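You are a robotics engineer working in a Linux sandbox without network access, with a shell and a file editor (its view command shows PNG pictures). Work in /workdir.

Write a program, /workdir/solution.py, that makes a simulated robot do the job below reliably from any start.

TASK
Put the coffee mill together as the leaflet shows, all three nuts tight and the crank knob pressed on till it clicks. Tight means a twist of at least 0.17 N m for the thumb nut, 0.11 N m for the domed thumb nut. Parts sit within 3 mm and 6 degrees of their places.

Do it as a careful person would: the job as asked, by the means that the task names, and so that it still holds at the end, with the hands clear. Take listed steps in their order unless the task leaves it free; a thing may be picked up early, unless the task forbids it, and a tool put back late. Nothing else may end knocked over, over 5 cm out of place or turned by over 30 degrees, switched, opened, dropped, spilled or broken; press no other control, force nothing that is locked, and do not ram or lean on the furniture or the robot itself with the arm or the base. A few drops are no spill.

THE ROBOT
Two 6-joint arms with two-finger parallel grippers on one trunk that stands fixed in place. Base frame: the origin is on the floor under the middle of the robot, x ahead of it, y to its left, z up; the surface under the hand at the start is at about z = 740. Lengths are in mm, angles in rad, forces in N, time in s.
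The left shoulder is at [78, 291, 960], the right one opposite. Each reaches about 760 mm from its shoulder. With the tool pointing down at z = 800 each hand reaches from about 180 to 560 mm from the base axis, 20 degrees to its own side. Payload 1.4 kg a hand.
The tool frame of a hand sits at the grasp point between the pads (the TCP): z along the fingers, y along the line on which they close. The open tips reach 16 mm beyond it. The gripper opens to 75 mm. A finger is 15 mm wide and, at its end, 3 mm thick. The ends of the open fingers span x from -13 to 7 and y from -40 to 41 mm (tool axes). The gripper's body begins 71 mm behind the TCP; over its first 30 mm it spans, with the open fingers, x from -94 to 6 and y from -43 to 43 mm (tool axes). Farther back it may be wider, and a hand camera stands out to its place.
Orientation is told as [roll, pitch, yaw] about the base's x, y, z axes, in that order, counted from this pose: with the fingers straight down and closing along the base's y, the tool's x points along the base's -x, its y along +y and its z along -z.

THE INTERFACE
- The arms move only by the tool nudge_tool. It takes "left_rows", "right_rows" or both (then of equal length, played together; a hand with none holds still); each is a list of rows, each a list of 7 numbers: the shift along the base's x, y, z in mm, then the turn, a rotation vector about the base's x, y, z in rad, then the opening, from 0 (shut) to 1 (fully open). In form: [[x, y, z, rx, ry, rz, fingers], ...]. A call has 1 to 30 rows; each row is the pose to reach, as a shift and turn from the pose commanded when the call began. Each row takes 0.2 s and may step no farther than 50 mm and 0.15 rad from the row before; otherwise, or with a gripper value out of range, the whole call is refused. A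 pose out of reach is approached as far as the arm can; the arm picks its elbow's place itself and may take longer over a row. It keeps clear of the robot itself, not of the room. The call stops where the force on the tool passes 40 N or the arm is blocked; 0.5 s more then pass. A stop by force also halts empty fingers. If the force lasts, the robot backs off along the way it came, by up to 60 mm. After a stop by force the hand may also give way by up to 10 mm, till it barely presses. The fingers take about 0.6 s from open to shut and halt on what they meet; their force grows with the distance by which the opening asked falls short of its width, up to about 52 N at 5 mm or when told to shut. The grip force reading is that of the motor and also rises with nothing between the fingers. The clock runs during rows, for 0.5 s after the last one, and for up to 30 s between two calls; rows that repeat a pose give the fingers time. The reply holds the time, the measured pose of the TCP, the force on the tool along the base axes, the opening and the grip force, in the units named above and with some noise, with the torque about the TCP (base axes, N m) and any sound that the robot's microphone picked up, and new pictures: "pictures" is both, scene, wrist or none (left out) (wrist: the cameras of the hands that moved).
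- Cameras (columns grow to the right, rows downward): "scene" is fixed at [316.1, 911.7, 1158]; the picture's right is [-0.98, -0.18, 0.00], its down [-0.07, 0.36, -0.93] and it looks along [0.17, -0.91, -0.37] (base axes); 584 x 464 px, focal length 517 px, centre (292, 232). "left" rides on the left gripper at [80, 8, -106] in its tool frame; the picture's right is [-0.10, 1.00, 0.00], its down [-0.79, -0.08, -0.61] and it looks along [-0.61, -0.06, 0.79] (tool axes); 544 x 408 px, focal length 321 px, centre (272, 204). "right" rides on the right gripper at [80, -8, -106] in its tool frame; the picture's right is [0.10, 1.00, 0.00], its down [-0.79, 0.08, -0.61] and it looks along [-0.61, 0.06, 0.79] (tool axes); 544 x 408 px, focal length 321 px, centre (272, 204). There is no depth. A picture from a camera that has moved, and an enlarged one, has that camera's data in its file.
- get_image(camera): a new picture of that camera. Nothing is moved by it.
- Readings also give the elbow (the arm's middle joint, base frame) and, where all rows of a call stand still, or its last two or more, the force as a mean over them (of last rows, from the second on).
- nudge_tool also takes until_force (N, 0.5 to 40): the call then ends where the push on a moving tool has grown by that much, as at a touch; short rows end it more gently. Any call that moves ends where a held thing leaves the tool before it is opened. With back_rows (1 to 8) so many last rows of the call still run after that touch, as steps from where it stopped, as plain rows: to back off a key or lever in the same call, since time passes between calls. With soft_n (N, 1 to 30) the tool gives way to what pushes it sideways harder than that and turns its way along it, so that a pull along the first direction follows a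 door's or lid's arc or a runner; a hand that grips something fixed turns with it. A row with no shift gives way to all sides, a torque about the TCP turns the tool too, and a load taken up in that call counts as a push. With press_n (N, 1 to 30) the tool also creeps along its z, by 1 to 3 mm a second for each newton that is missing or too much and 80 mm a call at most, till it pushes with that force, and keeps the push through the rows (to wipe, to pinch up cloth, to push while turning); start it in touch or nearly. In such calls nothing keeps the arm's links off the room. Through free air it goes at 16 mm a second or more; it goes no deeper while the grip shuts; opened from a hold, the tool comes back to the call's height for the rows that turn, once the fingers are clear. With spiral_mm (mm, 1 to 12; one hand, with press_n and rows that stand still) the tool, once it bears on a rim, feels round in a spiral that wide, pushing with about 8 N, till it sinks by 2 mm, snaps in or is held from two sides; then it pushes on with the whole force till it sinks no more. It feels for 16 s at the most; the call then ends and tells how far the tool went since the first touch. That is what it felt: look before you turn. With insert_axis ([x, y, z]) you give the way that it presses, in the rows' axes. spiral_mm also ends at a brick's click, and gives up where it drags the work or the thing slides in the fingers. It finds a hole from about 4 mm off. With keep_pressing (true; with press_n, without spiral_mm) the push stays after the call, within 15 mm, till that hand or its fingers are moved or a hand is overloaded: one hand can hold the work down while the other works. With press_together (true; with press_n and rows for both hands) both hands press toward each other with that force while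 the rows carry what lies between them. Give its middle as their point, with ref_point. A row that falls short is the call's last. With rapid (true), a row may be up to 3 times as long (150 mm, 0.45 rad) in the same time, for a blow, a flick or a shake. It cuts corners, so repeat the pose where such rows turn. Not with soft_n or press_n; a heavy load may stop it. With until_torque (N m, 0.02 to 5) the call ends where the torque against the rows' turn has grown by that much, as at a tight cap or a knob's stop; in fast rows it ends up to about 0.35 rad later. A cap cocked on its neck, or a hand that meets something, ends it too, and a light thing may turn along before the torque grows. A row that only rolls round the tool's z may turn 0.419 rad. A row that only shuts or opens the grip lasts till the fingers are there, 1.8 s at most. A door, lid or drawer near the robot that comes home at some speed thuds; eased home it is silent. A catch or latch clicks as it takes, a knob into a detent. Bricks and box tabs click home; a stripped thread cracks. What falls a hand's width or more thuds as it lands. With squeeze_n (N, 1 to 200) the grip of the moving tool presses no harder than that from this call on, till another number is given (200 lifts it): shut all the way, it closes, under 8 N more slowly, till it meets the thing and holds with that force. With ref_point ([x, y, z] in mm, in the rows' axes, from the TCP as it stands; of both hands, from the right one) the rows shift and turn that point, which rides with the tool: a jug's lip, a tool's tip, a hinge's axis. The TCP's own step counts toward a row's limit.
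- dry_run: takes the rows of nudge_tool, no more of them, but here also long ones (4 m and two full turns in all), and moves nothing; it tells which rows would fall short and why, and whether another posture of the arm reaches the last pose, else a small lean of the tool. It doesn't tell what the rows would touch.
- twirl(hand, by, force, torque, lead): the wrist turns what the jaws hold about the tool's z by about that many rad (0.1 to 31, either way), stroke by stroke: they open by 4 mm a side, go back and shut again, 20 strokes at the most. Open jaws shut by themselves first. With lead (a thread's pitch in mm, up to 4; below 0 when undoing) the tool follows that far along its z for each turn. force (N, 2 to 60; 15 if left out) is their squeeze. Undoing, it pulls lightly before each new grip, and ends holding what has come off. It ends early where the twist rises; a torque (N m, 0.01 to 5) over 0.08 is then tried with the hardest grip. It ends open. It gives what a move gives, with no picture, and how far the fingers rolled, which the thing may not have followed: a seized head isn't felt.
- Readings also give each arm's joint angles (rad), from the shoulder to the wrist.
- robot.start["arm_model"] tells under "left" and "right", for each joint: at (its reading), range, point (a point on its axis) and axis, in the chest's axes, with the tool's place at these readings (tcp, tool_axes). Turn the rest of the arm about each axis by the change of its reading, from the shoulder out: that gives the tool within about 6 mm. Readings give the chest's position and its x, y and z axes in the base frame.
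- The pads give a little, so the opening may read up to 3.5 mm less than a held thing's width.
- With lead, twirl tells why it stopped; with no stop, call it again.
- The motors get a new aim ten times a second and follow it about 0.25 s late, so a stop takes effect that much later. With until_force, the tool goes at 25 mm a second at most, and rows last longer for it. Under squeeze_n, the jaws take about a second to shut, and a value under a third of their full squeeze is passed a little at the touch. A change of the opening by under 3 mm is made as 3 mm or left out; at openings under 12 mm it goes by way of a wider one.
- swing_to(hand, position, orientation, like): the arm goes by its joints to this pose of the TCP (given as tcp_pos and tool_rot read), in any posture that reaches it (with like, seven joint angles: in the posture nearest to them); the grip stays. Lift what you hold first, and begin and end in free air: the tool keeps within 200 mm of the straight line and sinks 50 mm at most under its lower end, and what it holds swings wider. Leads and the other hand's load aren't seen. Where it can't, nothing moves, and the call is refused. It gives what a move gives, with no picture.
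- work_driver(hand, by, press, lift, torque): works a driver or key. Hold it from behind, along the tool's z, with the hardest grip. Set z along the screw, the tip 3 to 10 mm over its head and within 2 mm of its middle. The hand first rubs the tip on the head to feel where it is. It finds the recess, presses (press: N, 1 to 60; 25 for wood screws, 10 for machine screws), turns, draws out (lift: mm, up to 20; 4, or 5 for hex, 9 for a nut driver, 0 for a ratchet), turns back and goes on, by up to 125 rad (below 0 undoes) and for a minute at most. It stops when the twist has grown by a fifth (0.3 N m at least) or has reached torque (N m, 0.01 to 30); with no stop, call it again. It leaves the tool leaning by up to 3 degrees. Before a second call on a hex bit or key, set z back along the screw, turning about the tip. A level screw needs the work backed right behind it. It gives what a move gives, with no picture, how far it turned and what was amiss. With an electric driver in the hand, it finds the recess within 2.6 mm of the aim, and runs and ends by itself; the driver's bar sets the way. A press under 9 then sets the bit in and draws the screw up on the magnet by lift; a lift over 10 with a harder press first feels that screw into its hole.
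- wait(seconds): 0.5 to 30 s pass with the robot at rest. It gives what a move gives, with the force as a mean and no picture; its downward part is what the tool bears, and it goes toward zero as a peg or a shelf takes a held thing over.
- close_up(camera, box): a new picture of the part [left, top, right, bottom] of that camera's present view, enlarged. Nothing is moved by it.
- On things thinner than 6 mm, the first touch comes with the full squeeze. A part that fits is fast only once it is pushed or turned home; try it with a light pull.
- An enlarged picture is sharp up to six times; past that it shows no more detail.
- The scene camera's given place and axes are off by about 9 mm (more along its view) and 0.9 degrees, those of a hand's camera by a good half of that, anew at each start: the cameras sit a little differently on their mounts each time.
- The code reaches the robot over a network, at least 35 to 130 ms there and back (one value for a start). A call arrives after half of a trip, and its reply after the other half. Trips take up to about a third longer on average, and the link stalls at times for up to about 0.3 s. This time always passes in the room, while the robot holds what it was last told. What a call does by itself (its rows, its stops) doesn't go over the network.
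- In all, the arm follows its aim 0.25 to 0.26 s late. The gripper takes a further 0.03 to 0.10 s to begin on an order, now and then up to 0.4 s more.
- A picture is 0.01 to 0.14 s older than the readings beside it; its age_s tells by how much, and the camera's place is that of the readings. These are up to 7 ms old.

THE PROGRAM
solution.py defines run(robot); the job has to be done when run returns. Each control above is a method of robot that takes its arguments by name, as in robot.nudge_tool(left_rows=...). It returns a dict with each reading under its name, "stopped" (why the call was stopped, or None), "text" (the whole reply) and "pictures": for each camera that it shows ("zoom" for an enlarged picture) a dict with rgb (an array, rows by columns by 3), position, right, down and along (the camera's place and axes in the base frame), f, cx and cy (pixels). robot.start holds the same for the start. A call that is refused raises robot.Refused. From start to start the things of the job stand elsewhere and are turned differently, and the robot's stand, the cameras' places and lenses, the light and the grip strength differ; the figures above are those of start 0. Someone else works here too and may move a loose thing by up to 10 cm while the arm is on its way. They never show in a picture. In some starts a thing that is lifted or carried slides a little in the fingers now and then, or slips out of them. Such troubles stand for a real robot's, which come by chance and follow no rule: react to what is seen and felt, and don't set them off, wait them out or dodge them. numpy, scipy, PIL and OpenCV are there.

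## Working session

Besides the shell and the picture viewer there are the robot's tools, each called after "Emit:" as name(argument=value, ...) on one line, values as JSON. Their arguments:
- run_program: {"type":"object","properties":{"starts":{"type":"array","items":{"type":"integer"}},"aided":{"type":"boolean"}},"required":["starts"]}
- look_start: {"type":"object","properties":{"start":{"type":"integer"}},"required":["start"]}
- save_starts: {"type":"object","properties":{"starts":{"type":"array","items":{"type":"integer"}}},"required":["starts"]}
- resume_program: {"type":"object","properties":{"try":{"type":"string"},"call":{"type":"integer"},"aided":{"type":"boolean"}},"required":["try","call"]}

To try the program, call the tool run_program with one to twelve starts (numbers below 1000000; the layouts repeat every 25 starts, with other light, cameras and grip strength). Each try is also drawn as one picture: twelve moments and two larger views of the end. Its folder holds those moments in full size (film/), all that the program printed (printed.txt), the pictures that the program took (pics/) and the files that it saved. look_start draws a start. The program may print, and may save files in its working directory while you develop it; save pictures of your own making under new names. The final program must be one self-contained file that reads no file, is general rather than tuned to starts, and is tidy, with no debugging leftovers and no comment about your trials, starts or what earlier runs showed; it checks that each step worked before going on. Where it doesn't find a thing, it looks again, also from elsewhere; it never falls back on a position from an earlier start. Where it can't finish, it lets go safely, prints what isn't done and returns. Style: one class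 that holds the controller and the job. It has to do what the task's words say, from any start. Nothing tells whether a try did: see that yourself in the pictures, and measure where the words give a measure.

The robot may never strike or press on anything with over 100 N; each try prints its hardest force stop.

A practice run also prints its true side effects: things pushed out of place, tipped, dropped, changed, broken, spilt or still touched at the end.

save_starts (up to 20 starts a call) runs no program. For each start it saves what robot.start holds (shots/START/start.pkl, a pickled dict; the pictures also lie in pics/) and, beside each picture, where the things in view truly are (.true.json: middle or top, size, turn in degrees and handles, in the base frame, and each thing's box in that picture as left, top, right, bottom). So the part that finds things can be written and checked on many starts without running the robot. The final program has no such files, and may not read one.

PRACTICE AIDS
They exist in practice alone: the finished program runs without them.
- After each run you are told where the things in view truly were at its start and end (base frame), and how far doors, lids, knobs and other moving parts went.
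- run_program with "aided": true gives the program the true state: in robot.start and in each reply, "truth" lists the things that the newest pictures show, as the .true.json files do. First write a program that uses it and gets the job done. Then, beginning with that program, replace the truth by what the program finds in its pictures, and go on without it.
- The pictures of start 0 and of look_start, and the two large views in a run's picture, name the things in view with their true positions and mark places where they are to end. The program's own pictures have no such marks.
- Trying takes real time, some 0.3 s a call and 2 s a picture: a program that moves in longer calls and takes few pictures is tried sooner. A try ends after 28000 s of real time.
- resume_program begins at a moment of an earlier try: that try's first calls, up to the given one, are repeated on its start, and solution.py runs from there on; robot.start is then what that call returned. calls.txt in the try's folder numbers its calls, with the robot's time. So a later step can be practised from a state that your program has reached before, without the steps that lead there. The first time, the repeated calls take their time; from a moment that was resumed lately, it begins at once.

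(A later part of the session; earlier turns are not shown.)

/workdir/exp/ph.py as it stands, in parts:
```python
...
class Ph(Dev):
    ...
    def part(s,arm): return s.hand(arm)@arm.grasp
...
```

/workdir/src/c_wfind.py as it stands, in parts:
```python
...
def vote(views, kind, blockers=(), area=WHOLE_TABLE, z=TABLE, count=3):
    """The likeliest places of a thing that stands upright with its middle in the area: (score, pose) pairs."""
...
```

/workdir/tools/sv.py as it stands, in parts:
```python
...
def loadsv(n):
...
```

```bash
cd /workdir
grep -l drawer exp/p*.py; cat exp/p3.py exp/p4.py exp/p5.py exp/p13.py exp/p14.py exp/p15.py | cut -c1-260
```

```text
exp/p2.py
exp/p3.py
exp/ph.py
def run(robot):
    s=Ph2.load(robot,'/workdir/runs/016_start11/ck_d0.pkl'); L,R=s.arms; T=s.things; case=T['case']; d=T['drawer']
    def pushpose(y): return case.pose@shift(0,y,26)@pinch(0,0,0,0)
    s.travel(L,pushpose(-58-61.7-12),opening=0); s.settle(L,pushpose(-58-61.7-7),tolerance=1)
    for w in (20,35,50,60,68):
        s.grip(L,w,pictures='wrist'); s.show(L); print(w,s.tr('drawer'),s.tr('case'))
    s.grip(L,40); d.pose=case.pose@shift(0,-32,9); s.go(L,raised(s.hand(L),40))
    ring=T['ring']; s.pick(L,ring,s.best(L,ring,14,44),44)
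    s.insert(L,shift(z=74.5),14.5,54); s.release(L,54); print(s.tr('ring'))
    s.save('ring')
def run(robot):
    s=Ph2.load(robot,'/workdir/runs/015_start11/ck_cal.pkl'); L,R=s.arms; T=s.things
    rng=np.random.default_rng(0); log=[]
    for P in (G(400,120,900,-20),G(330,60,880,40),G(450,200,930,-60,10)):
        s.go(L,P)
        for j in range(6):
            seq=[40,2,2,2,2,4,4,4,8,-20,-4,-4,-4,-4,-2,-2,-2,-2,-4,-8] if j>=3 else [25,1,1,1,1,2,2,2,4,-25,-5,-5,-5,-2,-1,-1,-1,-1,-2,-4]
            out=[]
            for d in seq:
                q0=L.readings.copy(); aim=L.aim.copy(); aim[j]+=d*1e-3; s.send(L,[(aim,L.asked)]); out.append((d,round((L.readings-q0)[j]*1e3,1),round((L.aim-L.readings)[j]*1e3,1),np.abs(np.delete(L.readings-q0,j)).max().round(4)*1e3))
            print('joint',j+1,' '.join(f'{a}>{b}({c})' for a,b,c,_ in out),'| cross',max(o[3] for o in out))
        L.lost=True
def run(robot):
    s=Ph2(robot); s.observe=False; L,R=s.arms; A=L
    rng=np.random.default_rng(0); log=[]
    s.go(R,G(230,-430,985,-30,5))
    def rec(tag,goal):
        l=s.last; log.append(dict(tag=tag,aim=A.aim.copy(),q=A.readings.copy(),F=l['left_contact_force'],T=l['left_wrist_torque'],err=twist_between(goal,s.hand(A)),goal=joint_angles(true_foot(A),goal)[0],ang=s.angles(A),push=A.push.copy(),foot=A.foot,t=l['time
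    k=0
    while k<36:
        P=G(rng.uniform(280,480),rng.uniform(50,380),rng.uniform(900,930),rng.uniform(-80,60),rng.choice([0,0,15]))
        if joint_angles(true_foot(A),raised(P,40))[1]<.1: continue
        pace=(2,4,8)[k%3]; k+=1
        s.go(A,raised(P,30),rest=1); rec('far',raised(P,30))
        s.go(A,raised(P,12),pace=pace,rest=3); rec(f'a{pace}',raised(P,12))
        s.go(A,P,pace=pace,rest=3); rec(f'b{pace}',P)
    pickle.dump(log,open('log.pkl','wb')); print(s.last['text'])
def run(robot):
    s=Ph.load(robot,'/workdir/runs/027_start15/ck_hopper.pkl'); L,R=s.arms; T=s.things; case=T['case']
    s.call('get_image',camera='left'); print(s.tr('hopper'))
    for name,z in (('lid',124.5),('bush',146.5),('wheel',156.5)):
        a=stack(s,name,z,arms=[L]); s.release(a,GR[name][0]+10,0); s.go(a,raised(s.hand(a),205-z),pace=8,pictures='wrist'); print('RELEASED',s.tr(name),s.tr('spindle')); s.save(name)
    s.scene(case.pose[:3,3]+(0,0,150),70)
def run(robot):
    s=Ph.load(robot,'/workdir/runs/030_start15/ck_bush.pkl'); L,R=s.arms; T=s.things; case=T['case']
    s.call('get_image',camera='left'); print(s.tr('hopper'),s.tr('lid'),s.tr('bush')); T['spindle'].pose=standing(*case.pose[:2,3],801,-8*DEG)
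    for name,z,k in (('wheel',156,{}),('crank',164,dict(turns=(0,),slide=True)),('washer',176,dict(slide=True)),('dome',182,dict(slide=True,pitches=(0,)))):
        a=stack(s,name,z,arms=[L],**k)
        if name!='dome': s.release(a,GR[name][0]+10,0); s.go(a,raised(s.hand(a),205-z),pace=8,pictures='wrist'); print('RELEASED',s.tr(name),s.tr('spindle'))
        s.save(name)
    s.scene(case.pose[:3,3]+(0,0,150),70)
def run(robot):
    s=Ph.load(robot,'/workdir/runs/031_start15/ck_crank.pkl'); L,R=s.arms; T=s.things; case=T['case']
    s.call('get_image',camera='left'); print(s.tr('hopper'),s.tr('lid'),s.tr('bush'),s.tr('wheel'),s.tr('crank'))
    for name,z,k in (('washer',179,dict(slide=True)),('dome',183,dict(slide=True,pitches=(0,)))):
        a=stack(s,name,z,arms=[L],**k)
        if name!='dome': s.release(a,GR[name][0]+10,0); s.go(a,raised(s.hand(a),205-z),pace=8,pictures='wrist'); print('RELEASED',s.tr(name),s.tr('spindle'))
        s.save(name)
    strokes(s,a,8,0,7,('dome','spindle','crank')); s.save('turned')
    s.scene(case.pose[:3,3]+(0,0,150),70)
```

```bash
cd /workdir && cat exp/p2.py | cut -c1-260; grep -v "^ *$" runs/016_start11/printed.txt | cut -c1-200 | tail -25; head -c 1500 runs/037_start33/printed.txt | tail -c 300; grep -n "left the tool" -A3 runs/037_start33/printed.txt | cut -c1-500
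```

```text
def run(robot):
    s=Ph.load(robot,'/workdir/runs/015_start11/ck_cal.pkl'); L,R=s.arms; T=s.things; case=T['case']; d=T['drawer']
    for yaw in(0,180):
        Gd=pinch(0,-36.5,34,yaw*DEG,0); print(yaw,s.clearance(L,d.pose@Gd,25,s.cloud(d)),[s.clearance(L,case.pose@shift(0,y,10)@Gd,7,s.cloud(d)) for y in(-135,-60,-50,-40)])
    Gd=pinch(8,-36.5,34,180*DEG,0)
    Gd=max([pinch(0,-36.5,34,y*DEG,0) for y in(0,180)],key=lambda g:min(s.clearance(L,d.pose@g,25,s.cloud(d)),s.clearance(L,case.pose@shift(0,-135,10)@g,7,s.cloud(d))))
    s.pick(L,d,Gd,7,squeeze=200,lift=30)
    slot=lambda y,z=10.2: case.pose@shift(0,y,z)
    s.travel(L,s.hold_at(L,slot(-65-62-14,14)))
    s.case(L); s.inhand(L)
    s.settle(L,s.hold_at(L,slot(-65-62-4)),point=carry(L.grasp,(0,62,0))); print(s.rel(L))
    s.scene(case.pose[:3,3]+(-70,0,50))
    s.go(L,s.hold_at(L,slot(-58)),pace=6,touching=True,pictures='wrist'); s.show(L); print(s.rel(L),s.tr('drawer'),s.tr('case'))
    s.release(L,16,25); print(s.tr('drawer'),s.tr('case'))
    s.save('d0')
0 9.5 [60.0, np.float64(11.69104703703694), np.float64(3.358865000000052), 0.0]
180 -1.0 [-1.0, -1.0, -1.0, -1.0]
[12] locate drawer (261.2,75.4,739.4 yaw -1.7 tilt -0.1,-0.2) moved [-0.76  0.88 -0.59] 0.8 883
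   at grasp [-2.09  0.68 -0.61  0.31  0.48 -0.08]
[17] gripped (259.3,39.1,788.2 yaw -1.8 tilt 0.4,-0.1) op 7.0 F [-0.9, -2.3, 2.4] T [0.19, 0.02, -0.02] lag [ 7. 16. 11. -8. -7. -9.]
[19] inhand drawer [-0.95  0.9   0.23 -0.23 -0.28 -0.  ] origin [-2.04 37.22 49.09] 0.68 868
[21] locate case (429.0,74.4,740.5 yaw -91.3 tilt 0.3,-0.4) moved [0.98 1.87 0.46] 0.76 96
[22] inhand drawer [ 0.17 -0.02  0.1  -0.79  0.58 -0.55] origin [-1.87 37.2  49.19] 0.68 865
(0.3,-130.8,12.2 yaw 0.1 tilt -0.1,0.5)
[29]  (335.3,77.1,800.9 yaw -92.0 tilt 1.5,-0.5) op 7.0 F [-5.7, 3.4, 1.0] T [-0.06, 0.02, 0.08] lag [ 6. 11. -5.  1. 12. -7.]
(1.3,-57.9,10.0 yaw -0.1 tilt -0.0,0.2) [([373.0, 79.0, 775.0], -91.0, 1, [750.0, 799.0])] [([429.0, 78.0, 794.0], -91.0, 0, [740.0, 848.0])]
[([372.0, 79.0, 773.0], -91.0, 0, [750.0, 796.0])] [([429.0, 78.0, 794.0], -91.0, 0, [740.0, 848.0])]
CHECKPOINT d0 at call 31
.02] lag [ -6. -60. -16.   9. -14.   4.]
   (459.9,76.7,776.0 yaw -94.5 tilt 1.7,-0.7) [([475.0, 82.0, 827.0], -94.0, 2, [769.0, 884.0])]
[16] turned (438.9,116.0,872.1 yaw 29.2 tilt -7.0,-7.9) op 42.0 F [11.3, -4.8, -6.8] T [0.14, 0.13, -0.05] lag [  0. -49.  23.  -4. -20.   5.]
   (459.2,83.5,770.30:   [30] nudge_tool stopped in row 6 (right hand): the held thing left the tool; the commanded pose is now the measured one ['stopped in row 6 (right hand): the held thing left the tool; the commanded pose is now the measured one']
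31-LOST ring None (401.9,-54.1,851.1 yaw -160.5 tilt -0.5,-0.2) 0.0 [([418.0, -43.0, 752.0], -167.0, 0, [740.0, 764.0])]
32-    [([418.0, -43.0, 752.0], -167.0, 0, [740.0, 764.0])]
33-[37] locate nut (546.1,187.8,738.1 yaw -33.6 tilt -0.2,0.3) moved [-1.31  0.36 -1.88] 0.91 237
```

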